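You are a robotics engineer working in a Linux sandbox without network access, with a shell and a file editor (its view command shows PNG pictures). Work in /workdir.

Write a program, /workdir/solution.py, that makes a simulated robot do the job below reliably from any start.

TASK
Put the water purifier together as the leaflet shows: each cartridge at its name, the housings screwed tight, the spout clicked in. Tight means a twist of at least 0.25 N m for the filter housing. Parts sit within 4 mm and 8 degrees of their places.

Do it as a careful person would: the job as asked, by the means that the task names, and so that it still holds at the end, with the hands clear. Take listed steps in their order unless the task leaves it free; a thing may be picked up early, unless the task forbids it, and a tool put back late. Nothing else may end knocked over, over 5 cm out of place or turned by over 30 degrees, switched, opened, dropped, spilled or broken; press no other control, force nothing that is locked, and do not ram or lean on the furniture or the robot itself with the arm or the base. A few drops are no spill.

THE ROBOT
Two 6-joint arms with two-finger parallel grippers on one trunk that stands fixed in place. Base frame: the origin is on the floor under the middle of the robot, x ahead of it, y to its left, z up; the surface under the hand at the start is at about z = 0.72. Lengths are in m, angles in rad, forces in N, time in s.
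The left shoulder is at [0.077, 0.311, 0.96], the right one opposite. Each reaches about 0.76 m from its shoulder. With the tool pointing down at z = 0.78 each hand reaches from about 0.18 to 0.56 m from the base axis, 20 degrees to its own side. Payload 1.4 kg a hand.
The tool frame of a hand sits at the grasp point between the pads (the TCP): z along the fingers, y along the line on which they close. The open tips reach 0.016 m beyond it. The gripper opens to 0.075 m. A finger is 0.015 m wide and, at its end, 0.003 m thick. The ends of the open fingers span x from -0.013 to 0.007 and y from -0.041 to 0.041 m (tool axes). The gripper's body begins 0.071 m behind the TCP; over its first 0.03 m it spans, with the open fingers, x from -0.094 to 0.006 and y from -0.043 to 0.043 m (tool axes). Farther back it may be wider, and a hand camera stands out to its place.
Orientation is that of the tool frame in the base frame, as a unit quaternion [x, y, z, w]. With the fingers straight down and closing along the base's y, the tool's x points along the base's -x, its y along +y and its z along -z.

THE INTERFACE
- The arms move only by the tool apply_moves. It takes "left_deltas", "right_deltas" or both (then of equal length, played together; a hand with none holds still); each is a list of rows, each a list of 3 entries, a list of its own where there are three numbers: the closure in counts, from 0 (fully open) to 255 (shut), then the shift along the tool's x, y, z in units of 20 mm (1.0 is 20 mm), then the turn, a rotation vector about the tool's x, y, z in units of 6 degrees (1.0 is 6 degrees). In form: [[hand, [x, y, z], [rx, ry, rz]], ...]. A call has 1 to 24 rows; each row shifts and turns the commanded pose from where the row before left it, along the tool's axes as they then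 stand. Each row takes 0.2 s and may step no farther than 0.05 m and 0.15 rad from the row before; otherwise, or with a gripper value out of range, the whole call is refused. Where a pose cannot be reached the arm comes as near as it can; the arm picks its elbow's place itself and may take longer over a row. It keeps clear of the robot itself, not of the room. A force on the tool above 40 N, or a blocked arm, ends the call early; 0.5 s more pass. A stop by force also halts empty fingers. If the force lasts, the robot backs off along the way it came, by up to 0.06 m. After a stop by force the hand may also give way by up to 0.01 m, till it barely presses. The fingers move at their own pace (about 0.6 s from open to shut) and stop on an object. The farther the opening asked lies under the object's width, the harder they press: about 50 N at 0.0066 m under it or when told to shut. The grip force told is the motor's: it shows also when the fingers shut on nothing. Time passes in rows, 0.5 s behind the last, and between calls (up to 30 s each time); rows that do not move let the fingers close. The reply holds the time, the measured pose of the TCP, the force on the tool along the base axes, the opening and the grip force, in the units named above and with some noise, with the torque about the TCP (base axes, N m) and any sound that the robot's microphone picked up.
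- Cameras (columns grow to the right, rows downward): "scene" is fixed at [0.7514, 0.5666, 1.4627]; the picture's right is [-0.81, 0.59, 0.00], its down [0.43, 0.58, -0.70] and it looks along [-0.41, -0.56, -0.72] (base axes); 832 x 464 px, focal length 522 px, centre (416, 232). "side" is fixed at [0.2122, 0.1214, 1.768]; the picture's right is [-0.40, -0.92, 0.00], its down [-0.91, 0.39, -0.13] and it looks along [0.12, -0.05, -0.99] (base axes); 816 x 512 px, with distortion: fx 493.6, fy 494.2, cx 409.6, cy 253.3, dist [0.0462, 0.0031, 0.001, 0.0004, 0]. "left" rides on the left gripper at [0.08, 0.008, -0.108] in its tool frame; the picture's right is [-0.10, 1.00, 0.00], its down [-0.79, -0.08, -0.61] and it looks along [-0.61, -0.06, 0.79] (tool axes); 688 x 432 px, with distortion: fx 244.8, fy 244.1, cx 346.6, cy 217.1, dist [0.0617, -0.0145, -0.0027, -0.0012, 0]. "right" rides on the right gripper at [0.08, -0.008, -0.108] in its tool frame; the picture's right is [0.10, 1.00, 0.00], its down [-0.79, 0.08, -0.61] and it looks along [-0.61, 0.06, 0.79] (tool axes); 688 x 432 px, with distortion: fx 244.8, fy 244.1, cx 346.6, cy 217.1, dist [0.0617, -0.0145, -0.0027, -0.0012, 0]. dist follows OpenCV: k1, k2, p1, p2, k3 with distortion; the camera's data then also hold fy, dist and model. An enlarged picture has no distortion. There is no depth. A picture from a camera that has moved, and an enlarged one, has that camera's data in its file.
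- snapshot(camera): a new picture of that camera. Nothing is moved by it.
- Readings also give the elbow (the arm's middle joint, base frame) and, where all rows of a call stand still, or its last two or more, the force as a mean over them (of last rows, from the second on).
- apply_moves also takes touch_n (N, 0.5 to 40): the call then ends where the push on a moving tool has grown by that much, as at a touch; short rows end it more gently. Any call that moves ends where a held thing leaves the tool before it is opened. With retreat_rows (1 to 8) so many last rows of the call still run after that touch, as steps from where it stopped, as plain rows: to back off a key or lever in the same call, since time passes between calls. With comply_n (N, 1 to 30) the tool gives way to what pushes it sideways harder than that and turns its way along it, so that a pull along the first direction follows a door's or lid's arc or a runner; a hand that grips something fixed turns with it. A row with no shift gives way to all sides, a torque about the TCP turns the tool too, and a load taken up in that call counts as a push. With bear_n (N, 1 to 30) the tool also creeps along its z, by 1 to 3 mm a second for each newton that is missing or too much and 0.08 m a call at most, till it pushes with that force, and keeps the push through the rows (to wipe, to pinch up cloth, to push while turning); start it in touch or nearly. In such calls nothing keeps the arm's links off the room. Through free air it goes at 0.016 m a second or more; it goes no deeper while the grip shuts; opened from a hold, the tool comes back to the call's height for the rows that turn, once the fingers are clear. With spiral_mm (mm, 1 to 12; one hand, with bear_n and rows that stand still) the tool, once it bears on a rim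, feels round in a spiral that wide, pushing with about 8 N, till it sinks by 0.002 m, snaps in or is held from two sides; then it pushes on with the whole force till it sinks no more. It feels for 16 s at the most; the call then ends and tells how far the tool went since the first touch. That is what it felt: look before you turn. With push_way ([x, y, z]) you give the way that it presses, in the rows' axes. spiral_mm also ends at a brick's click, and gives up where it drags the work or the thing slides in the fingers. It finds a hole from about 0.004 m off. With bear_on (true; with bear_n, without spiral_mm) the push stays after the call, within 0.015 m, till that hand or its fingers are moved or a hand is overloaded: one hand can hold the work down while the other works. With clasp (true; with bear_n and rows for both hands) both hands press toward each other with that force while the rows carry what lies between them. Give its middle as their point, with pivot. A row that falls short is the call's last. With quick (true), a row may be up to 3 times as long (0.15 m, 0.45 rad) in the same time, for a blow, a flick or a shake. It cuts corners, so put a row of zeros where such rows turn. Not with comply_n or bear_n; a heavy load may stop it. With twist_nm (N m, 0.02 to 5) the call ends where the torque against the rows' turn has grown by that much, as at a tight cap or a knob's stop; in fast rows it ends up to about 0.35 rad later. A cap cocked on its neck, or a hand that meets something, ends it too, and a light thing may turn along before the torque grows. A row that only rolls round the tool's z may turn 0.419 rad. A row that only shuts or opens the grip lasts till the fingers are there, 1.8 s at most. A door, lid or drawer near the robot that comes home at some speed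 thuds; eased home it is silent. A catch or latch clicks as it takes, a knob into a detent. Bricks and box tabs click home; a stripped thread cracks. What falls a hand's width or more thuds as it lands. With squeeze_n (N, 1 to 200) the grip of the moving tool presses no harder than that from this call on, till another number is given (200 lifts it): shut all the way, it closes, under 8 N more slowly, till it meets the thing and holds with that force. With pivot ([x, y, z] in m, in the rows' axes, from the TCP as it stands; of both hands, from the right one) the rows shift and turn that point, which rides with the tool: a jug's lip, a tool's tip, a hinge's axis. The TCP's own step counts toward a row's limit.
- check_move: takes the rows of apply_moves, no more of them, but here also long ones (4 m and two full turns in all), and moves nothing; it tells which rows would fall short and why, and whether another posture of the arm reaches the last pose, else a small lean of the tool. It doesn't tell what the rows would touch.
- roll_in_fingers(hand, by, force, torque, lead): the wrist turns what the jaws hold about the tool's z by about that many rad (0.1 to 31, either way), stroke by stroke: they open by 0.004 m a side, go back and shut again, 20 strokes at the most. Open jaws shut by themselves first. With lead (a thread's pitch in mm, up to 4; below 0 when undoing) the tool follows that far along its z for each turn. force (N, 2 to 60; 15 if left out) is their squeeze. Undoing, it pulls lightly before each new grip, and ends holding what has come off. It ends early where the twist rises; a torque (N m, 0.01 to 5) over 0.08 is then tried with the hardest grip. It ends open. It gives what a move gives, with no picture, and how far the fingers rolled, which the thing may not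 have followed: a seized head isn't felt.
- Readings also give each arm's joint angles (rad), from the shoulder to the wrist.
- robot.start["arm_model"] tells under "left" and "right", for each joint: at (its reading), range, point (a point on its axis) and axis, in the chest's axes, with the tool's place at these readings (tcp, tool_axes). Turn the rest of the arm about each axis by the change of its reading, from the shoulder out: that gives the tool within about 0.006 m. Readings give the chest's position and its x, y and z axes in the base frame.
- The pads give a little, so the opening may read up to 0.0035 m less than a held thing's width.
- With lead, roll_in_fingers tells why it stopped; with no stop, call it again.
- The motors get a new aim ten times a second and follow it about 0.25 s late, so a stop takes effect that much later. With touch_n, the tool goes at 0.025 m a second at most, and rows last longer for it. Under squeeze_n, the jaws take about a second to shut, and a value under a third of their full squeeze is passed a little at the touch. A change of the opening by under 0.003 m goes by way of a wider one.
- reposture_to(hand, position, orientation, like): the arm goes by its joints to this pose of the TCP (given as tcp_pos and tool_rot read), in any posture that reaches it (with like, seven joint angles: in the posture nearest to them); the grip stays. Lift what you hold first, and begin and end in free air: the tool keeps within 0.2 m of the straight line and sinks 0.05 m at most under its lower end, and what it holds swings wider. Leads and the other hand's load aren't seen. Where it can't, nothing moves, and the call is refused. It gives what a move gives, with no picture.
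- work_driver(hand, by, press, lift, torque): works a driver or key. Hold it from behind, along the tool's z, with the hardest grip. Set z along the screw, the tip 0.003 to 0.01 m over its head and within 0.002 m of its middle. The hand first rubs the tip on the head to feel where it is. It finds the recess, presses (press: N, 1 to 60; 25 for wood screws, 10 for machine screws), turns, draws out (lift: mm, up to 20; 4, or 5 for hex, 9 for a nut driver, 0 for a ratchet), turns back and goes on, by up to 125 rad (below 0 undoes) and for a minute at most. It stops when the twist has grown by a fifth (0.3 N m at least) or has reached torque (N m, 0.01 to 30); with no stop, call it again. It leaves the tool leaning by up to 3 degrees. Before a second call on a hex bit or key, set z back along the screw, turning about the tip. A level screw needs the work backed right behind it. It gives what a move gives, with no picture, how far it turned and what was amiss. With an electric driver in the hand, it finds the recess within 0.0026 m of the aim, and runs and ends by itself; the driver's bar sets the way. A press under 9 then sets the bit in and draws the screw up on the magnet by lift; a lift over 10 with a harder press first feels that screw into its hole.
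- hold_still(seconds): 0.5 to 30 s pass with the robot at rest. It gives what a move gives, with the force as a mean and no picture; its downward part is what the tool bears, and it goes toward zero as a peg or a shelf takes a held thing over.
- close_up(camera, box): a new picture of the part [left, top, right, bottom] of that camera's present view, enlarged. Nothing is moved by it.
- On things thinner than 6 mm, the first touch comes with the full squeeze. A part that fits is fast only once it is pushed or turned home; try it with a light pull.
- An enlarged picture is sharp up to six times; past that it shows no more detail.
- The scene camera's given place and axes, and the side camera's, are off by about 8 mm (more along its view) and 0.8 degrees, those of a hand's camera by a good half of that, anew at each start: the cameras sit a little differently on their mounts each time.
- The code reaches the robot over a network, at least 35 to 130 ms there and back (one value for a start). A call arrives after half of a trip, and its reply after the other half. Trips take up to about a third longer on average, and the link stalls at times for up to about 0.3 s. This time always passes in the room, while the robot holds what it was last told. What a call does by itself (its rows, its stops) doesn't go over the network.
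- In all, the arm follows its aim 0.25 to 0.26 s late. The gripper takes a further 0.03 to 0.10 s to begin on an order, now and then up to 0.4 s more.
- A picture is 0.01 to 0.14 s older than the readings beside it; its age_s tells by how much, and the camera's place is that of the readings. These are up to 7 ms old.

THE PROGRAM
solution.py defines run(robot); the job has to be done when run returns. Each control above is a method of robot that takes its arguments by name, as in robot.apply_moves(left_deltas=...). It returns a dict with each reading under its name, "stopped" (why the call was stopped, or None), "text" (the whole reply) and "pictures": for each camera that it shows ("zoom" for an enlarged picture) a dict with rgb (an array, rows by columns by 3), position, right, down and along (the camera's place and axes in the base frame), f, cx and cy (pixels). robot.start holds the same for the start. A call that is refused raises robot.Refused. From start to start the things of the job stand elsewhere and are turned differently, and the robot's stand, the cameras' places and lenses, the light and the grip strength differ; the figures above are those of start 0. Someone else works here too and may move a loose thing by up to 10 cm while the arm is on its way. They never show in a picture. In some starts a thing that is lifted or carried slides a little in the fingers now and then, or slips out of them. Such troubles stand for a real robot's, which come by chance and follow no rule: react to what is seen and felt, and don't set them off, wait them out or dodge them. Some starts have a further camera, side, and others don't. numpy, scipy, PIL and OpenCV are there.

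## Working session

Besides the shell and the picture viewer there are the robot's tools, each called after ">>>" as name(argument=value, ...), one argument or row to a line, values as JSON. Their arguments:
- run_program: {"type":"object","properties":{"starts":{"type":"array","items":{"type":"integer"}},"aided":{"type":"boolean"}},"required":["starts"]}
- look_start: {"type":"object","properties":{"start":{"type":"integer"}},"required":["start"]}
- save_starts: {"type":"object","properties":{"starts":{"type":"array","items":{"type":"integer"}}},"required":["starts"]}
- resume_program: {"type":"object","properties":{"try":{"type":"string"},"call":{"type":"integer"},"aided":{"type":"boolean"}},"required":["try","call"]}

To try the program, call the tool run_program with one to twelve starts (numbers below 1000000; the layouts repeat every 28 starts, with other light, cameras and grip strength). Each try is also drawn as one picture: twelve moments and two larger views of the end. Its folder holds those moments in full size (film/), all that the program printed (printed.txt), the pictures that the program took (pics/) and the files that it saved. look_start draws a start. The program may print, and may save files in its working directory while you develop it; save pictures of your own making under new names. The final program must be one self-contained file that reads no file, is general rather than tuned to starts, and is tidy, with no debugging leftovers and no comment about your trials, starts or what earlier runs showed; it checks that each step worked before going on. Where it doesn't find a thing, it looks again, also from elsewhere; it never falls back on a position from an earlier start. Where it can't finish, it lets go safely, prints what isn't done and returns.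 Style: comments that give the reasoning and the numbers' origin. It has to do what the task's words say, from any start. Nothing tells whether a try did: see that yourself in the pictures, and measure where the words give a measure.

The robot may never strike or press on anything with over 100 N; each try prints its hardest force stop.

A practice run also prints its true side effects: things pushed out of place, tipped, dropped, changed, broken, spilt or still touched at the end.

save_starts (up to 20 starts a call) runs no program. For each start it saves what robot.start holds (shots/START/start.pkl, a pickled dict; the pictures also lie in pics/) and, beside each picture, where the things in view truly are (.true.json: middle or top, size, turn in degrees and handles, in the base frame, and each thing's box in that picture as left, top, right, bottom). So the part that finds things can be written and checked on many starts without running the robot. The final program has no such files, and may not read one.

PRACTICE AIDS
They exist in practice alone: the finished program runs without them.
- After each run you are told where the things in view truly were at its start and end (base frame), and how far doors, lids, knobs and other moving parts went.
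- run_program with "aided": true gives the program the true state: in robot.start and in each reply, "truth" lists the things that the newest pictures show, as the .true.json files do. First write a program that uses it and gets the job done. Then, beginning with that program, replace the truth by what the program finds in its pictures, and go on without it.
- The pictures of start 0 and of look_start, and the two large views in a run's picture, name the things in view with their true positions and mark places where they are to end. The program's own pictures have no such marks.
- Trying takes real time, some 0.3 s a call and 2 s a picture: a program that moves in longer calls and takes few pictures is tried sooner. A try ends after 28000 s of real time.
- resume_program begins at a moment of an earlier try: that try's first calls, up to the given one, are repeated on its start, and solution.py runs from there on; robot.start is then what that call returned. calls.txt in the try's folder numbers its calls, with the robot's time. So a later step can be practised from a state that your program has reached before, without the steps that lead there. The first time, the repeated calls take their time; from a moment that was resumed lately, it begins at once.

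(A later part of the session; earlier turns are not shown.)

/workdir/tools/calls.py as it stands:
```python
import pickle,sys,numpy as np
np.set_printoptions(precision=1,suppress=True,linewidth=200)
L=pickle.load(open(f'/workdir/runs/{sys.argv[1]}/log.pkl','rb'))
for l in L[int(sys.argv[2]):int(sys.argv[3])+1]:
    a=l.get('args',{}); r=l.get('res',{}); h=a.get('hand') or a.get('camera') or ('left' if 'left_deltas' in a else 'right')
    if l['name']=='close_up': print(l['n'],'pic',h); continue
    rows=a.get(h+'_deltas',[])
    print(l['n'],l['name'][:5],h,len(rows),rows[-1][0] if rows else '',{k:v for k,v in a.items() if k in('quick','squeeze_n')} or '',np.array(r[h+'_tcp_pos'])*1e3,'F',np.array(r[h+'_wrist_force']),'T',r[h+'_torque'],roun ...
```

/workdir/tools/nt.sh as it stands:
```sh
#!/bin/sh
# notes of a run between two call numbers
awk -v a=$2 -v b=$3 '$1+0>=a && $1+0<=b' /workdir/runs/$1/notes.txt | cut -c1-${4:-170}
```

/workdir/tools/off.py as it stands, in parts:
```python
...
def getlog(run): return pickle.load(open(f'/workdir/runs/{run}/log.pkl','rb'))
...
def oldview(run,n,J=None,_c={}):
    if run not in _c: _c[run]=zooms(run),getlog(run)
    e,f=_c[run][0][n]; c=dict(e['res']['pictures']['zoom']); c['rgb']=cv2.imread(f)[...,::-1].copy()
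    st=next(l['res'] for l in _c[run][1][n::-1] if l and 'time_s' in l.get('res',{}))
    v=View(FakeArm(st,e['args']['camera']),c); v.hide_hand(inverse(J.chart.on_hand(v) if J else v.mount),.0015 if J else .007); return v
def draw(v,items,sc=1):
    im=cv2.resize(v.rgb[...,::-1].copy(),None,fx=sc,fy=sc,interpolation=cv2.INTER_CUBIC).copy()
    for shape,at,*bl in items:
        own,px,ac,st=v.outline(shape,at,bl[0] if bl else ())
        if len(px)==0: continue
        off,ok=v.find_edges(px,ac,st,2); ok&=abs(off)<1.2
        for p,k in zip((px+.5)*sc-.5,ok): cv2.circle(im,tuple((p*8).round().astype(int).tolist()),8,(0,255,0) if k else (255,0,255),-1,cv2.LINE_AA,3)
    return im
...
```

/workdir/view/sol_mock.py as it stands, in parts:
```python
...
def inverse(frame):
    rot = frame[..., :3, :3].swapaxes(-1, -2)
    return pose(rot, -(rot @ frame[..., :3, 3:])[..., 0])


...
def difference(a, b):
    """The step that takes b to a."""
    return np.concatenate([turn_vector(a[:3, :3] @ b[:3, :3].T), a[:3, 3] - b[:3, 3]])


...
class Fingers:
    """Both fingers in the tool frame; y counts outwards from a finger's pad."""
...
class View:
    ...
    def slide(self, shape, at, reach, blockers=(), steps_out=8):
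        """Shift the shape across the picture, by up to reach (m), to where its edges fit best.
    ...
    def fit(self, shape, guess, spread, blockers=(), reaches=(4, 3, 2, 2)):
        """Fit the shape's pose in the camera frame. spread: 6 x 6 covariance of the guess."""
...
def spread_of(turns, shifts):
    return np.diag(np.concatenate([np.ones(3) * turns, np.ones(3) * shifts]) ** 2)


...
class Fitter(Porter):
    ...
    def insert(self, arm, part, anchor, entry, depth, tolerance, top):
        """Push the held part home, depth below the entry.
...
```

```bash
cd /workdir; for s in 15 18 20; do echo "== $s"; grep -h "TROUBLE\|=====\|PLAN\|gripped\|SOUND\|STOPPED\|SITS\|set down" runs/035_start$s/notes.txt | cut -c1-120 | uniq | awk '/mineral|sediment|carbon/{exit} {print}' | head -48; done
```

```text
== 15
0 ===== find the parts 0
20 ===== fit the seal ring at neck 3 38.7
20 PLAN seal ring 0.7619 left 30 True [ 0.518 -0.004  0.766] 0 1 0
28 gripped seal ring 0 38.4
30 PLAN seal ring 0.7883 left 20 True [ 0.518 -0.004  0.766] 0 1 0
37 gripped seal ring 0 38
39 PLAN seal ring 0.7974 left 20 True [ 0.518 -0.004  0.766] 0 1 0
45 gripped seal ring 0 38.3
47 PLAN seal ring 0.7994 left 20 True [ 0.518 -0.004  0.766] 0 1 0
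55 gripped seal ring 0 34.9
57 PLAN seal ring 0.8523 left 20 True [ 0.518 -0.003  0.766] 0 1 0
67 gripped seal ring 0.0003 37.8
69 PLAN seal ring 0.8562 left 20 True [ 0.518 -0.003  0.766] 0 1 0
75 gripped seal ring 0 38.6
77 PLAN seal ring 0.8999 left 30 True [ 0.517 -0.004  0.766] 0 1 0
85 gripped seal ring 0.0001 35.9
87 PLAN seal ring 0.8932 left 20 True [ 0.517 -0.004  0.766] 0 1 0
94 gripped seal ring 0 37
96 PLAN seal ring 0.9112 left 30 True [ 0.517 -0.003  0.766] 0 1 0
103 gripped seal ring 0.0001 38.5
105 PLAN seal ring 0.9589 right 30 True [ 0.517 -0.004  0.766] 0 1 0
115 gripped seal ring 0.0536 50.1
143 SITS seal ring [-0.158  0.276  0.25 ] [-0.038 -0.286] -103.8
143 ===== fit the seal ring at neck 2 228.7
143 PLAN seal ring 1.224 left 40 True [ 0.538 -0.085  0.766] 0 1 0
147 TROUBLE the seal ring is not where it was
147 ===== fit the seal ring at neck 2 238.9
168 PLAN seal ring 1.301 left 40 True [ 0.537 -0.086  0.766] 0 1 0
176 gripped seal ring 0 38.1
178 PLAN seal ring 1.324 left 40 True [ 0.537 -0.086  0.766] 0 1 0
181 TROUBLE the seal ring is not where it was
181 ===== fit the seal ring at neck 2 304.7
225 PLAN seal ring 1.364 left 40 True [ 0.537 -0.086  0.766] 0 1 0
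236 gripped seal ring 0 38.4
238 PLAN seal ring 1.439 left 40 True [ 0.537 -0.086  0.766] 0 1 0
241 TROUBLE the seal ring is not where it was
241 ===== fit the seal ring at neck 2 406.8
281 PLAN seal ring 1.511 left 40 True [ 0.537 -0.086  0.766] 0 1 0
287 gripped seal ring 0.0522 49.6
288 STOPPED apply_moves stopped in row 4 (left hand): the held thing left the tool; the commanded pose is now the measur
290 TROUBLE stopped in row 4 (left hand): the held thing left the tool; the commanded pose is now the measured one
290 ===== fit the seal ring at neck 2 489.9
332 PLAN seal ring 1.586 left 40 True [ 0.537 -0.086  0.766] 0 1 0
341 gripped seal ring 0 38.8
343 PLAN seal ring 1.734 left 40 True [ 0.537 -0.086  0.766] 0 1 0
347 TROUBLE the seal ring is not where it was
347 ===== fit the seal ring at neck 2 588.6
393 PLAN seal ring 1.797 left 40 True [ 0.537 -0.086  0.766] 0 1 0
== 18
0 ===== find the parts 0
90 ===== fit the seal ring at neck 3 166
90 PLAN seal ring 0.5242 left 20 True [ 0.38  -0.107  0.766] 0 1 0
98 gripped seal ring 0.0006 0
100 PLAN seal ring 0.5688 left 20 True [ 0.38  -0.107  0.766] 0 1 0
108 gripped seal ring 0.054 44
133 SITS seal ring [-0.238  0.035  0.379] [ 0.023 -0.281] -11.69
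133 ===== fit the seal ring at neck 2 223.3
133 PLAN seal ring 0.5931 left 20 True [ 0.298 -0.124  0.766] 0 1 0
139 gripped seal ring 0.0018 55.7
141 PLAN seal ring 0.6147 left 20 True [ 0.298 -0.124  0.766] 0 1 0
144 TROUBLE the seal ring is not where it was
144 ===== fit the seal ring at neck 2 243.2
188 PLAN seal ring 0.6398 left 20 True [ 0.297 -0.124  0.766] 0 1 0
194 gripped seal ring 0.0548 45
214 SITS seal ring [-0.   0.6  7. ] [ -0.4 -10.7] -11.7
217 SITS seal ring [-0.   0.3  6.7] [ -0.3 -10.5] -11.4
220 SITS seal ring [-0.   0.3  6.7] [ -0.4 -10.6] -11.19
220 PLAN seal ring 0.8925 right 10 True [ 0.297 -0.124  0.766] 0 1 0
230 gripped seal ring 0.0548 44.8
257 SITS seal ring [-0.148 -0.023  0.413] [0.187 0.131] -11.74
257 ===== fit the seal ring at neck 1 417.6
257 PLAN seal ring 1.816 left 40 True [ 0.215 -0.141  0.766] 0 1 0
270 gripped seal ring 0 42.7
272 PLAN seal ring 1.89 left 40 True [ 0.215 -0.141  0.766] 0 1 0
284 gripped seal ring 0.0006 1.4
286 PLAN seal ring 1.925 left 40 True [ 0.215 -0.142  0.766] 0 1 0
289 PLAN seal ring 1.676 left 40 True [ 0.215 -0.141  0.766] 0 1 0
292 TROUBLE the seal ring is not where it was
292 ===== fit the seal ring at neck 1 487.5
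385 TROUBLE the seal ring is not to be seen
385 ===== fit the seal ring at neck 1 679
480 TROUBLE the seal ring is not to be seen
480 ===== fit the seal ring at neck 1 882.7
576 TROUBLE the seal ring is not to be seen
576 ===== fit the seal ring at neck 1 1087
669 TROUBLE the seal ring is not to be seen
669 ===== fit the seal ring at neck 1 1282
761 TROUBLE the seal ring is not to be seen
== 20
0 ===== find the parts 0
50 ===== fit the seal ring at neck 1 92.9
50 PLAN seal ring 0.8387 left 30 True [ 0.572 -0.001  0.766] 0 1 0
57 gripped seal ring 0.0536 43.3
84 SITS seal ring [0.9 1.  0.3] [-0.276 -0.258] -95.65
84 ===== fit the seal ring at neck 2 131.9
84 PLAN seal ring 0.6113 left 20 True [0.564 0.083 0.766] 0 1 0
90 gripped seal ring 0.0538 43.3
117 SITS seal ring [0.5 0.5 7.1] [-7.5 -7.7] -96.25
120 SITS seal ring [0.3 0.3 6.8] [-7.5 -7.7] -98.52
123 SITS seal ring [0.3 0.3 6.8] [-7.5 -7.7] -99.6
123 PLAN seal ring 1.17 left 30 True [0.564 0.082 0.766] 0 1 0
131 gripped seal ring 0.0484 42
133 PLAN seal ring 1.564 left 40 True [0.564 0.082 0.766] 0 1 0
141 gripped seal ring 0.0463 43.5
143 PLAN seal ring 1.538 left 30 True [0.564 0.082 0.766] 0 1 0
152 gripped seal ring 0.0465 43.7
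154 PLAN seal ring 2.06 left 30 True [0.564 0.082 0.766] 0 1 0
165 gripped seal ring 0.0538 43.2
166 STOPPED apply_moves stopped in row 9 (left hand): the held thing left the tool; the commanded pose is now the measur
168 TROUBLE stopped in row 9 (left hand): the held thing left the tool; the commanded pose is now the measured one
168 ===== fit the seal ring at neck 2 258.3
210 PLAN seal ring 0.9605 left 20 True [0.565 0.082 0.766] 0 1 0
223 gripped seal ring 0 42.2
225 PLAN seal ring 1.095 left 30 True [0.565 0.082 0.766] 0 1 0
233 gripped seal ring 0.0001 42.7
235 PLAN seal ring 1.186 left 30 True [0.565 0.082 0.766] 0 1 0
238 PLAN seal ring 1.604 left 30 True [0.564 0.082 0.766] 0 1 0
241 TROUBLE the seal ring is not where it was
241 ===== fit the seal ring at neck 2 375.2
289 PLAN seal ring 1.532 left 30 True [0.565 0.082 0.766] 0 1 0
303 gripped seal ring 0 33.7
305 PLAN seal ring 1.746 left 40 True [0.565 0.082 0.766] 0 1 0
306 SOUND (heard: thud)
308 TROUBLE the seal ring is not where it was
308 ===== fit the seal ring at neck 2 496.6
313 SOUND (heard: thud, thud, thud, thud)
455 SITS seal ring [-0.4  0.5  1.2] [ 0.006 -0.714] -96.31
455 ===== fit the seal ring at neck 3 784.7
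462 TROUBLE the seal ring is not to be seen
462 ===== fit the seal ring at neck 3 797.6
601 TROUBLE the seal ring is not to be seen
601 ===== fit the seal ring at neck 3 1072
742 TROUBLE the seal ring is not to be seen
742 ===== fit the seal ring at neck 3 1359
883 TROUBLE the seal ring is not to be seen
883 ===== fit the seal ring at neck 3 1636
1021 TROUBLE the seal ring is not to be seen
```

```bash
cd /workdir; python3 tools/calls.py 035_start15 21 46 | cut -c1-120; sh tools/nt.sh 035_start15 20 46 150; for r in runs/03[125]_*; do echo -n "${r:5}: "; grep "gripped seal" $r/notes.txt | awk '{printf "%.0f ", $5*1000}'; echo; done | paste - - ; grep -n -i "finger" runs/035_start15/notes.txt | head
```

```text
21 apply right 15 0  [ 310.2 -416.2 1005.9] F [ 3.8 -1.7  2.1] T [0.04, -0.06, -0.05] 75.1  
22 apply left 16 14  [416.2 218.6 780.1] F [0.1 0.8 2.2] T [-0.01, 0.07, -0.06] 71.0  
23 repos left 0   [416.3 218.8 780.2] F [-0.4 -0.7  0.5] T [-0.03, -0.01, -0.01] 71.0  
24 pic left
25 apply left 6 14  [421.1 220.5 762.4] F [-3.6 -0.9  2.3] T [0.08, 0.06, 0.09] 71.0  
26 apply left 6 14  [426.7 219.9 752.1] F [-3.4 -0.8  1.1] T [0.04, 0.05, 0.03] 71.0  
27 apply left 2 14 {'quick': True} [429.9 218.8 753.4] F [ 0.4 -0.7 -0.7] T [0.03, 0.02, -0.02] 71.0  
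28 apply left 2 255 {'squeeze_n': 45} [430.  219.  753.3] F [-1.9  0.8 -0.5] T [-0.03, -0.07, 0.02] 0.0  
29 apply left 2 27 {'squeeze_n': 200} [429.9 218.6 753.4] F [-0.8  0.5  0. ] T [-0.03, -0.03, 0.0] 67.1  
30 apply left 6 27  [414.9 221.1 778.1] F [ 4.5  0.1 -2.6] T [-0.02, -0.08, -0.06] 67.1  
31 apply left 16 14  [513.1 211.9 783.1] F [ 0.7 -0.1  3. ] T [0.06, 0.05, 0.08] 71.0  
32 repos left 0   [513.3 211.6 783.5] F [-0.2 -0.2  0. ] T [-0.02, -0.02, 0.01] 71.0  
33 pic left
34 apply left 6 14  [518.2 210.5 767.6] F [-5.1  0.4  0.5] T [-0.04, 0.11, -0.06] 71.0  
35 apply left 5 14  [521.9 210.4 756.3] F [-5.8  0.6  1.4] T [-0.08, 0.1, -0.04] 71.0  
36 apply left 2 14 {'quick': True} [522.4 211.4 756.8] F [ 0.5 -0.3 -0.7] T [0.0, -0.01, -0.02] 71.0  
37 apply left 2 255 {'squeeze_n': 45} [522.4 211.4 756.8] F [-0.3  1.1  0.2] T [0.02, -0.03, 0.03] 0.0  
38 apply left 2 27 {'squeeze_n': 200} [522.4 211.4 756.8] F [0.6 0.1 0.4] T [0.03, 0.0, 0.04] 67.4  
39 apply left 6 27  [511.1 211.4 782.3] F [ 6.3 -0.9 -1.4] T [0.02, -0.08, -0.08] 67.4  
40 apply left 18 14  [426.9 228.9 784.7] F [-0.4 -0.7  2.5] T [0.04, 0.07, 0.06] 70.6  
41 repos left 0   [426.9 228.6 784.9] F [-0.6 -0.5  0.7] T [0.0, 0.01, -0.01] 70.6  
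42 pic left
43 apply left 6 14  [433.4 227.1 766.2] F [-4.4 -1.   2.1] T [0.11, 0.05, 0.03] 70.6  
44 apply left 5 14  [438.4 224.  755.6] F [-3.6  0.9  1.1] T [0.05, 0.07, -0.01] 70.6  
45 apply left 2 255 {'squeeze_n': 45} [439.6 223.5 755.5] F [-3.4  1.5  1. ] T [0.09, 0.04, -0.09] 0.0  
46 apply left 2 27 {'squeeze_n': 200} [439.7 223.3 755.5] F [-3.2  1.2  1.5] T [0.07, 0.05, -0.01] 66.8  
20 arch 2.385e-15 0.8195 0.8195
20 observe spout (0.82 286)
20 arch 3.677 0.8228 0.8323
20 observe spout (0.83 134)
20 arch 1.616 0.8263 0.8512
20 observe spout (0.85 143)
20 arch 1.192e-14 1 1
20 observe spout (1 28)
20 examine spout ((0.846 4 1 -90)) 4 [ 0.396 -0.403  0.853] [ 0.    -0.023  1.   ]
20 wall 70 robot 32
20 ===== fit the seal ring at neck 3 38.7
20 PLAN seal ring 0.7619 left 30 True [ 0.518 -0.004  0.766] 0 1 0
20 travel right 1 1 1 [ 0.3 -0.4  1. ]
21 travel left 1 1 5 [0.421 0.219 0.779]
24 observe seal ring (0.94 135)
24   surprise 2.4 shift [-0.2 -3.2 -2.5]
27 settle [-3.3 -0.2 -2.1] -> [-0.1 -1.3 -0.8] [ 0.255 -0.347 -0.296] 1
28 gripped seal ring 0 38.4
30 PLAN seal ring 0.7883 left 20 True [ 0.518 -0.004  0.766] 0 1 0
30 travel left 5 5 5 [0.517 0.208 0.78 ]
33 observe seal ring (0.94 135)
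33   surprise 2.3 shift [ 1.5 -0.6 -1. ]
36 settle [-1.  -1.6 -0.9] -> [-0.438 -0.564 -0.41 ] [ 0.351 -0.16  -0.21 ] 1
37 gripped seal ring 0 38
39 PLAN seal ring 0.7974 left 20 True [ 0.518 -0.004  0.766] 0 1 0
39 travel left 5 5 5 [0.432 0.226 0.781]
42 observe seal ring (0.97 139)
42   surprise 1.1 shift [ 4.2 -0.4 -0.7]
44 settle [ 0.173 -0.009 -0.353] -> [ 0.173 -0.009 -0.353] [ 0.036  0.03  -0.271] 0
45 gripped seal ring 0 38.3
031_start28: 54 54 55 	031_start29: 55 54 53 
031_start30: 54 54 54 	031_start31: 54 54 55 
031_start32: 54 54 54 	031_start33: 54 54 54 
031_start34: 55 54 54 	031_start36: 54 54 54 
031_start37: 55 54 55 47 55 54 	031_start38: 55 54 55 54 
031_start39: 55 55 54 	031_start41: 55 54 54 
032_start30: 54 54 0 54 	032_start31: 54 54 54 
032_start34: 54 54 54 	032_start38: 54 54 55 
032_start41: 54 54 55 	032_start56: 54 54 54 
032_start57: 55 55 54 53 54 	032_start60: 55 54 54 
032_start61: 54 55 54 	032_start67: 54 54 54 
032_start68: 54 54 54 	032_start91: 54 54 55 
035_start14: 54 54 54 	035_start15: 0 0 0 0 0 0 0 0 0 54 0 0 52 0 52 55 
035_start16: 55 54 54 	035_start17: 54 55 55 
035_start18: 1 54 2 55 55 0 1 	035_start19: 54 54 54 
035_start20: 54 54 48 46 46 54 0 0 0 	035_start21: 55 55 54 
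035_start22: 54 54 54 	035_start23: 54 55 0 0 0 54 
035_start24: 54 54 54 	035_start25: 54 54 54 
```

```bash
cd /workdir; cat src/40_map.py; sed -n '/^class Fingers/,/^[A-Z]/p' src/20_shapes.py; grep -n "fingers\|Fingers" src/84_survey.py
```

```text
# ---------------------------------------------------------------- self-calibration
# The hands truly lie some degrees from where the motors say. That is explained to about 0.7 mm by
# these unknowns of each arm, which are fitted together with the poses of all that is seen.

OFFSETS, SAG, MOUNT, CAMERA = slice(0, 6), slice(6, 12), slice(12, 18), slice(18, 24)
ERROR_SPREAD = np.array([0.04] * 6                              # zero points of the joints
                        + [1e-6, 0.003, 0.003, 0.01, 0.01, 1e-6]  # sag of the gears, rad per N m
                        + [0.01] * 3 + [0.007] * 3               # pose of the shoulder
                        + [0.006] * 3 + [0.005] * 3)             # pose of the camera on the hand
# What is left differs from picture to picture: play in the joints (rad).
PLAY = np.array([0.0015, 0.0015, 0.0015, 0.002, 0.002, 0.002])


def lever_effect(lever):
    """How a step about one point (turn, shift) shows as a step about a point that far from it."""
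    effect = np.eye(6)
    effect[3:, :3] = cross(lever, np.eye(3))
    return effect


def both(rot):
    return np.kron(np.eye(2), rot)


class Landmark:
    """A thing for as long as it stays put. spread: of its first guess, turn and shift in the room."""

    def __init__(self, guess, spread):
        self.pose, self.guess, self.root = guess, guess, np.linalg.cholesky(np.linalg.inv(spread)).T
        self.spread = spread


class Map:
    """Errors of the arms and poses of the things, by least squares over all sightings."""

    def __init__(self):
        self.errors = {side: np.zeros(24) for side in SIDE.values()}
        self.spread = {side: np.diag(ERROR_SPREAD ** 2) for side in SIDE.values()}
        self.play = {side: np.zeros(6) for side in SIDE.values()}
        self.views, self.fingers, self.cameras = [], {}, {}

    def mount(self, side):
        step = self.errors[side][MOUNT]
        return nudged(pose(at=shoulder(side)), step) @ pose(at=-shoulder(side))

    def true_joints(self, side, q, play):
        errors = self.errors[side]
        return q + errors[OFFSETS] + errors[SAG] * gravity_torque(side, q) + play

    def tool(self, side, q, play=None):
        """True pose of the tool at these readings; the newest picture tells the joints' play."""
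        play = self.play[side] if play is None else play
        return self.mount(side) @ forward(side, self.true_joints(side, q, play))[0]

    def joints(self, side, tool):
        """The readings at which the tool truly has this pose."""
        true = backward(side, inverse(self.mount(side)) @ tool)
        rough = true - self.errors[side][OFFSETS]
        return rough + true - self.true_joints(side, rough, self.play[side])

    def on_hand(self, view):
        """Pose of the view's camera in the tool frame."""
        return nudged(view.mount, self.errors[view.arm.side][CAMERA])

    def camera(self, view):
        if view not in self.cameras:
            self.cameras[view] = self.tool(view.arm.side, view.q, view.play) @ self.on_hand(view)
        return self.cameras[view]

    def camera_effect(self, view, play):
        """The camera's pose, and its step (about its own place) for each error and for play."""
        side = view.arm.side
        mount, on_hand = self.mount(side), self.on_hand(view)
        true = self.true_joints(side, view.q, play)
        tool = forward(side, true)[0]
        camera = mount @ tool @ on_hand
        joints = both(mount[:3, :3]) @ jacobian(side, true, (tool @ on_hand)[:3, 3])
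        effect = np.hstack([joints, joints * gravity_torque(side, view.q),
                            lever_effect(camera[:3, 3] - carry(mount, shoulder(side))), both((mount @ tool)[:3, :3])])
        return camera, effect, joints * PLAY

    def expect(self, view, at, spread):
        """Pose and covariance in the view's camera frame of what has this pose in the room."""
        camera, effect, play = self.camera_effect(view, view.play)
        own = play @ play.T
        if not view.sightings:
            own = own + effect @ self.spread[view.arm.side] @ effect.T
        lever, into = lever_effect(at[:3, 3] - camera[:3, 3]), both(camera[:3, :3].T)
        return inverse(camera) @ at, into @ (lever @ own @ lever.T + spread) @ into.T

    def add(self, view, landmark, sighting):
        if view not in self.views:
            self.views.append(view)
        view.sightings.append((landmark, sighting))

    def equations(self, view, columns, width):
        """Misfits of a view's sightings, their slopes, and the slopes for the view's own play."""
        camera, effect, play = self.camera_effect(view, view.play)
        back, into, first = inverse(camera), both(camera[:3, :3].T), columns[view.arm.side]
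        blocks = []
        for landmark, sighting in view.sightings:
            misfit = sighting.misfit(back @ landmark.pose)
            direct = sighting.root @ into
            moved = -direct @ lever_effect(landmark.pose[:3, 3] - camera[:3, 3])
            slopes = np.zeros((6, width))
            slopes[:, first:first + 24] = moved @ effect
            slopes[:, columns[landmark]:columns[landmark] + 6] = direct
            blocks.append(np.column_stack([misfit - moved @ play @ (view.play / PLAY), moved @ play, slopes]))
        block = np.vstack(blocks)
        return block[:, 0], block[:, 1:7], block[:, 7:]

    def solve(self, rounds=1):
        landmarks = list(dict.fromkeys(mark for view in self.views for mark, _ in view.sightings))
        columns = {1: 0, -1: 24, **{mark: 48 + 6 * k for k, mark in enumerate(landmarks)}}
        width = 48 + 6 * len(landmarks)
        for _ in range(rounds):
            known, pull = np.zeros((width, width)), np.zeros(width)
            priors = [(columns[side], np.diag(1 / ERROR_SPREAD), errors / ERROR_SPREAD)
                      for side, errors in self.errors.items()]
            priors += [(columns[mark], mark.root, mark.root @ difference(mark.pose, mark.guess)) for mark in landmarks]
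            for side, (view, sighting) in self.fingers.items():
                on_hand = self.on_hand(view)
                slopes = -sighting.root @ both(on_hand[:3, :3].T) @ lever_effect(-on_hand[:3, 3])
                priors.append((columns[side] + CAMERA.start, slopes, sighting.misfit(inverse(on_hand))))
            for first, slopes, misfit in priors:
                span = slice(first, first + slopes.shape[1])
                known[span, span] += slopes.T @ slopes
                pull[span] += slopes.T @ misfit
            blocks = []
            for view in self.views:
                misfit, play, slopes = self.equations(view, columns, width)
                used = np.flatnonzero(slopes.any(0))
                blocks.append((misfit, play, slopes[:, used], used, np.ones(len(misfit))))
            # Reweighting keeps a false fit, or a thing that was moved meanwhile, from bending the rest.
            for _ in range(3):
                total, push, gains = known.copy(), pull.copy(), []
                for misfit, play, slopes, used, weights in blocks:
                    gain = np.linalg.solve(play.T * weights @ play + np.eye(6), play.T * weights)
                    firm = np.diag(weights) - (weights[:, None] * play) @ gain
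                    total[np.ix_(used, used)] += slopes.T @ firm @ slopes
                    push[used] += slopes.T @ firm @ misfit
                    gains.append(gain)
                step = -np.linalg.solve(total, push)
                for view, gain, (misfit, play, slopes, used, weights) in zip(self.views, gains, blocks):
                    left = misfit + slopes @ step[used]
                    slack = -gain @ left
                    view.play = slack * PLAY
                    view.misfits = np.linalg.norm((left + play @ slack).reshape(-1, 6), axis=1)
                    weights[:] = np.repeat(1 / (1 + (view.misfits / 5) ** 2), 6)
            for side in self.errors:
                self.errors[side] += step[columns[side]:columns[side] + 24]
            for mark in landmarks:
                mark.pose = nudged(mark.pose, step[columns[mark]:columns[mark] + 6])
        # Only errors relative to what was seen matter, so hold the best known landmark fixed.
        most = max(landmarks, key=lambda mark: total[columns[mark] + 3, columns[mark] + 3])
        total[np.arange(6) + columns[most], np.arange(6) + columns[most]] *= 100
        spread = np.linalg.inv(total)
        for side in self.errors:
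            self.spread[side] = spread[columns[side]:columns[side] + 24, columns[side]:columns[side] + 24]
        for mark in landmarks:
            mark.spread = spread[columns[mark]:columns[mark] + 6, columns[mark]:columns[mark] + 6]
        for view in self.views:
            self.play[view.arm.side] = view.play
        self.cameras.clear()


class Fingers:
    """Both fingers in the tool frame; y counts outwards from a finger's pad."""

    outer = np.array([[0.006, 0.002, 0.0145], [0.006, 0.007, -0.0123], [0.0061, 0.0224, -0.0488]])
    inner = np.array([[-0.0023, -0.0002, 0.0156], [-0.0122, -0.0004, 0.0069], [-0.0428, 0.0013, -0.0287]])
    end = np.array([[0.005, 0.0003, 0.0154], [0.005, 0.0013, 0.0154]])
    root = np.array([[0.006, 0.0245, -0.062], [0.006, 0.0245, -0.072], [-0.03, 0.024, -0.08], [-0.08, 0.002, -0.062]])
    middle = np.zeros(3)

    def __init__(self, opening):
        self.opening = opening

    def distance(self, eye):
        return length(eye)

    def placed(self, points, way):
        return (points + Y * self.opening / 2) * [1, way, 1]

    def edges(self, eye, spacing):
        parts = []
        for way in (-1, 1):
            for points, normal in ((self.outer, Y * way), (self.inner, -X - Y * way), (self.end, Z)):
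                points = self.placed(points, way)
                for start, end in zip(points, points[1:]):
                    dense = spacing if normal is not Z else 0.0003
                    parts.append((line(start, end, unit(normal), dense), LIGHTER, ALL))
        return joined(parts)

    def outlines(self):
        """Polygons that cover the hand as its camera sees it."""
        polygon = np.vstack([self.end, self.outer, self.root, self.inner[::-1]])
        body = np.array([[0.006, -0.05, -0.058], [0.006, 0.05, -0.058], [0.006, 0.05, -0.13], [0.006, -0.05, -0.13]])
        return [self.placed(polygon, -1), self.placed(polygon, 1), body]


BASE, LEAFLET = Base(), Leaflet()
38:            # The fingers fill the lower half of the picture.
50:    def find_fingers(self, views):
51:        """The fingers show where each camera sits on its hand; in the mean of a tour only they are sharp."""
54:            mean, shape = copy.copy(own[0]), Fingers(own[0].opening)
58:                raise Trouble("a hand camera does not show its fingers")
59:            self.chart.fingers[arm.side] = (own[0], sighting)
196:            if not self.chart.fingers:
197:                self.find_fingers(fresh)
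```

```bash
cd /workdir; export OMP_NUM_THREADS=1; sed -n 1,30p src/84_survey.py; sed -n 50,62p src/84_survey.py; cat > tools/fing.py <<'E'
import sys; sys.path.insert(0,'/workdir/tools')
from off import *
def meanview(run,h):
    L=getlog(run); ns=[l['n'] for l in L[:20] if l['name']=='close_up' and l['args']['camera']==h]
    own=[oldview(run,n) for n in ns]; own=[v for v in own if abs(v.f-own[0].f)<1e-6 and abs(v.centre-own[0].centre).max()<1e-6]
    mean=copy.copy(own[0]); mean.rgb=np.mean([v.rgb for v in own],0).astype(np.uint8); return mean,own
if __name__=='__main__':
  ims=[]
  for s in sys.argv[1:]:
    for h in ('left','right'):
        m,own=meanview('035_start'+s,h); shape=Fingers(own[0].opening)
        f=m.fit(shape,m.slide(shape,inverse(m.mount),0.012,steps_out=30)[0],spread_of(0.006,0.005),reaches=(6,4,3,2,2))
        print(s,h,len(own),[v.opening for v in own],round(f.support,2),f.count,(difference(inverse(f.pose),m.mount)*1e3).round(1))
        if h=='left': ims.append(draw(m,[(shape,f.pose)],2)[380:800,330:1050])
  cv2.imwrite('view/a.png',np.vstack([np.hstack(ims[i:i+2]) for i in (0,2)]))
E
python3 tools/fing.py 15 18 23 20 14 16 17 19 21 22 24 25
```

```text
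# ---------------------------------------------------------------- surveying the table

TOUR = np.array([(50, 0.33, -45), (0, 0.22, 0), (-5, 0.4, -65), (-40, 0.27, 0), (-35, 0.42, 70)])
LOOKOUTS = list(itertools.product(range(-60, 61, 15), (0.2, 0.27, 0.34, 0.41), range(-80, 81, 20)))


class Survey(Hands):
    """Finds the base and the parts by looking from above with both hands."""

    def tour(self):
        """Pictures from six lookouts of each hand; every tour takes somewhat different ones."""
        stops = list(TOUR + np.array([8, -0.015, 12]) * (0, 1, -1)[self.tours % 3])
        views = []
        # The hands go opposite ways round, so that they never meet in the middle.
        for pair in zip(stops + [PARKED], stops[::-1] + [PARKED]):
            aims = {}
            for arm, stop in zip(self.arms, pair):
                # At the outset a hand may be low, with nothing known of what stands near it.
                path = [] if self.tours or views else [arm.q - [0, 0.17, 0, -0.1, 0, 0]]
                arm.ask_opening(FULL_OPENING)
                aims[arm] = arm.lead(path + [backward(arm.side, lookout(arm.side, *stop))], 0.04)
            self.link.play({arm: own + own[-1:] * 2 for arm, own in aims.items()})
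            views += [self.picture(arm) for arm in self.arms]
        self.tours += 1
        return views

    def peer(self, points, earlier=()):
        """An enlarged picture of some points, from the lookout that is nearest and most unlike the earlier views."""
    def find_fingers(self, views):
        """The fingers show where each camera sits on its hand; in the mean of a tour only they are sharp."""
        for arm in self.arms:
            own = [view for view in views if view.arm is arm]
            mean, shape = copy.copy(own[0]), Fingers(own[0].opening)
            mean.rgb = np.uint8(np.exp(sum(LOG[view.rgb] for view in own) / len(own)) - 11.5)
            sighting = mean.fit(shape, mean.slide(shape, inverse(mean.mount), 0.012, (), 14)[0], spread_of(0.005, 0.008))
            if sighting is None:
                raise Trouble("a hand camera does not show its fingers")
            self.chart.fingers[arm.side] = (own[0], sighting)
            for view in own:
                view.hide_hand(sighting.pose, 0.0015)

15 left 6 [0.075, 0.075, 0.075, 0.075, 0.075, 0.075] 0.71 104 [-13.8   1.8   7.6  -7.2  -4.3   4.3]
15 right 6 [0.0751, 0.0751, 0.0751, 0.0751, 0.0751, 0.0751] 1.0 140 [-11.8   1.1   4.8  -2.1   1.6  -1.2]
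18 left 6 [0.0752, 0.0752, 0.0752, 0.0752, 0.0752, 0.0752] 0.61 85 [-3.  -7.3  0.3  1.1  2.9  4.9]
18 right 6 [0.0747, 0.0747, 0.0747, 0.0747, 0.0747, 0.0747] 1.0 140 [-0.  -0.6 -0.4 -0.9  2.1  2.2]
23 left 6 [0.075, 0.075, 0.075, 0.075, 0.075, 0.075] 1.0 140 [ 0.8  0.7  2.1 -3.5 -1.9  1.3]
23 right 6 [0.0748, 0.0748, 0.0748, 0.0748, 0.0748, 0.0748] 0.63 88 [ 1.8 -5.9  0.5  1.  -3.4  1.5]
20 left 6 [0.0748, 0.0748, 0.0748, 0.0748, 0.0748, 0.0748] 1.0 146 [ 2.1 -4.  -3.9 -5.1 -3.5  5.9]
20 right 6 [0.0751, 0.0751, 0.0751, 0.0751, 0.0751, 0.0751] 1.0 140 [ 7.6 -7.5 -7.3 -2.2 -0.4  2.6]
14 left 6 [0.075, 0.075, 0.075, 0.075, 0.075, 0.075] 1.0 140 [ 0.6 -1.6  5.8 -0.8  1.9  3. ]
14 right 6 [0.0751, 0.0751, 0.0751, 0.0751, 0.0751, 0.0751] 1.0 142 [-0.3 -3.  -3.2 -1.6  0.2  4.7]
16 left 6 [0.075, 0.075, 0.075, 0.075, 0.075, 0.075] 1.0 130 [-2.  -2.9  3.4  4.9  3.2 -3. ]
16 right 6 [0.0751, 0.0751, 0.0751, 0.0751, 0.0751, 0.0751] 1.0 140 [ 0.2 -2.3 -4.4 -4.2  1.6  0.7]
17 left 6 [0.0749, 0.0749, 0.0749, 0.0749, 0.0749, 0.0749] 1.0 138 [-4.6  2.9  3.1 -0.9  2.  -3.7]
17 right 6 [0.0751, 0.0751, 0.0751, 0.0751, 0.0751, 0.0751] 1.0 134 [ 4.5 -1.4 -1.4 -1.6 -3.8 -5.4]
19 left 6 [0.0749, 0.0749, 0.0749, 0.0749, 0.0749, 0.0749] 1.0 130 [ 2.3 -4.  -3.4  1.1 -0.1 -7.6]
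19 right 6 [0.075, 0.075, 0.075, 0.075, 0.075, 0.075] 1.0 140 [ 4.2 -7.  -0.3  4.2  2.1  1.7]
21 left 6 [0.0749, 0.0749, 0.0749, 0.0749, 0.0749, 0.0749] 1.0 138 [ 1.4 -1.5  1.3 -1.5  0.2  0.7]
21 right 6 [0.0751, 0.0751, 0.0751, 0.0751, 0.0751, 0.0751] 1.0 134 [ 5.5 -4.5 -3.   6.9 -2.6 -1.5]
22 left 6 [0.0751, 0.0751, 0.0751, 0.0751, 0.0751, 0.0751] 1.0 134 [-2.1 -2.4 -0.9  2.   2.6  4.1]
22 right 6 [0.075, 0.075, 0.075, 0.075, 0.075, 0.075] 1.0 140 [ 9.7 -1.  -4.9 -2.   0.8  2. ]
24 left 6 [0.075, 0.075, 0.075, 0.075, 0.075, 0.075] 1.0 140 [ 6.6 -1.8 -2.1 -0.  -1.   2.6]
24 right 6 [0.075, 0.075, 0.075, 0.075, 0.075, 0.075] 1.0 140 [-8.8  5.6  5.3 -3.9 -1.  -2.2]
25 left 6 [0.0749, 0.0749, 0.0749, 0.0749, 0.0749, 0.0749] 1.0 134 [ 6.4 -7.6 -0.8  2.8 -3.9 -1.7]
25 right 6 [0.0747, 0.0747, 0.0747, 0.0747, 0.0747, 0.0747] 1.0 134 [-3.2 -4.8  1.1  0.5 -4.8 -3.4]
```

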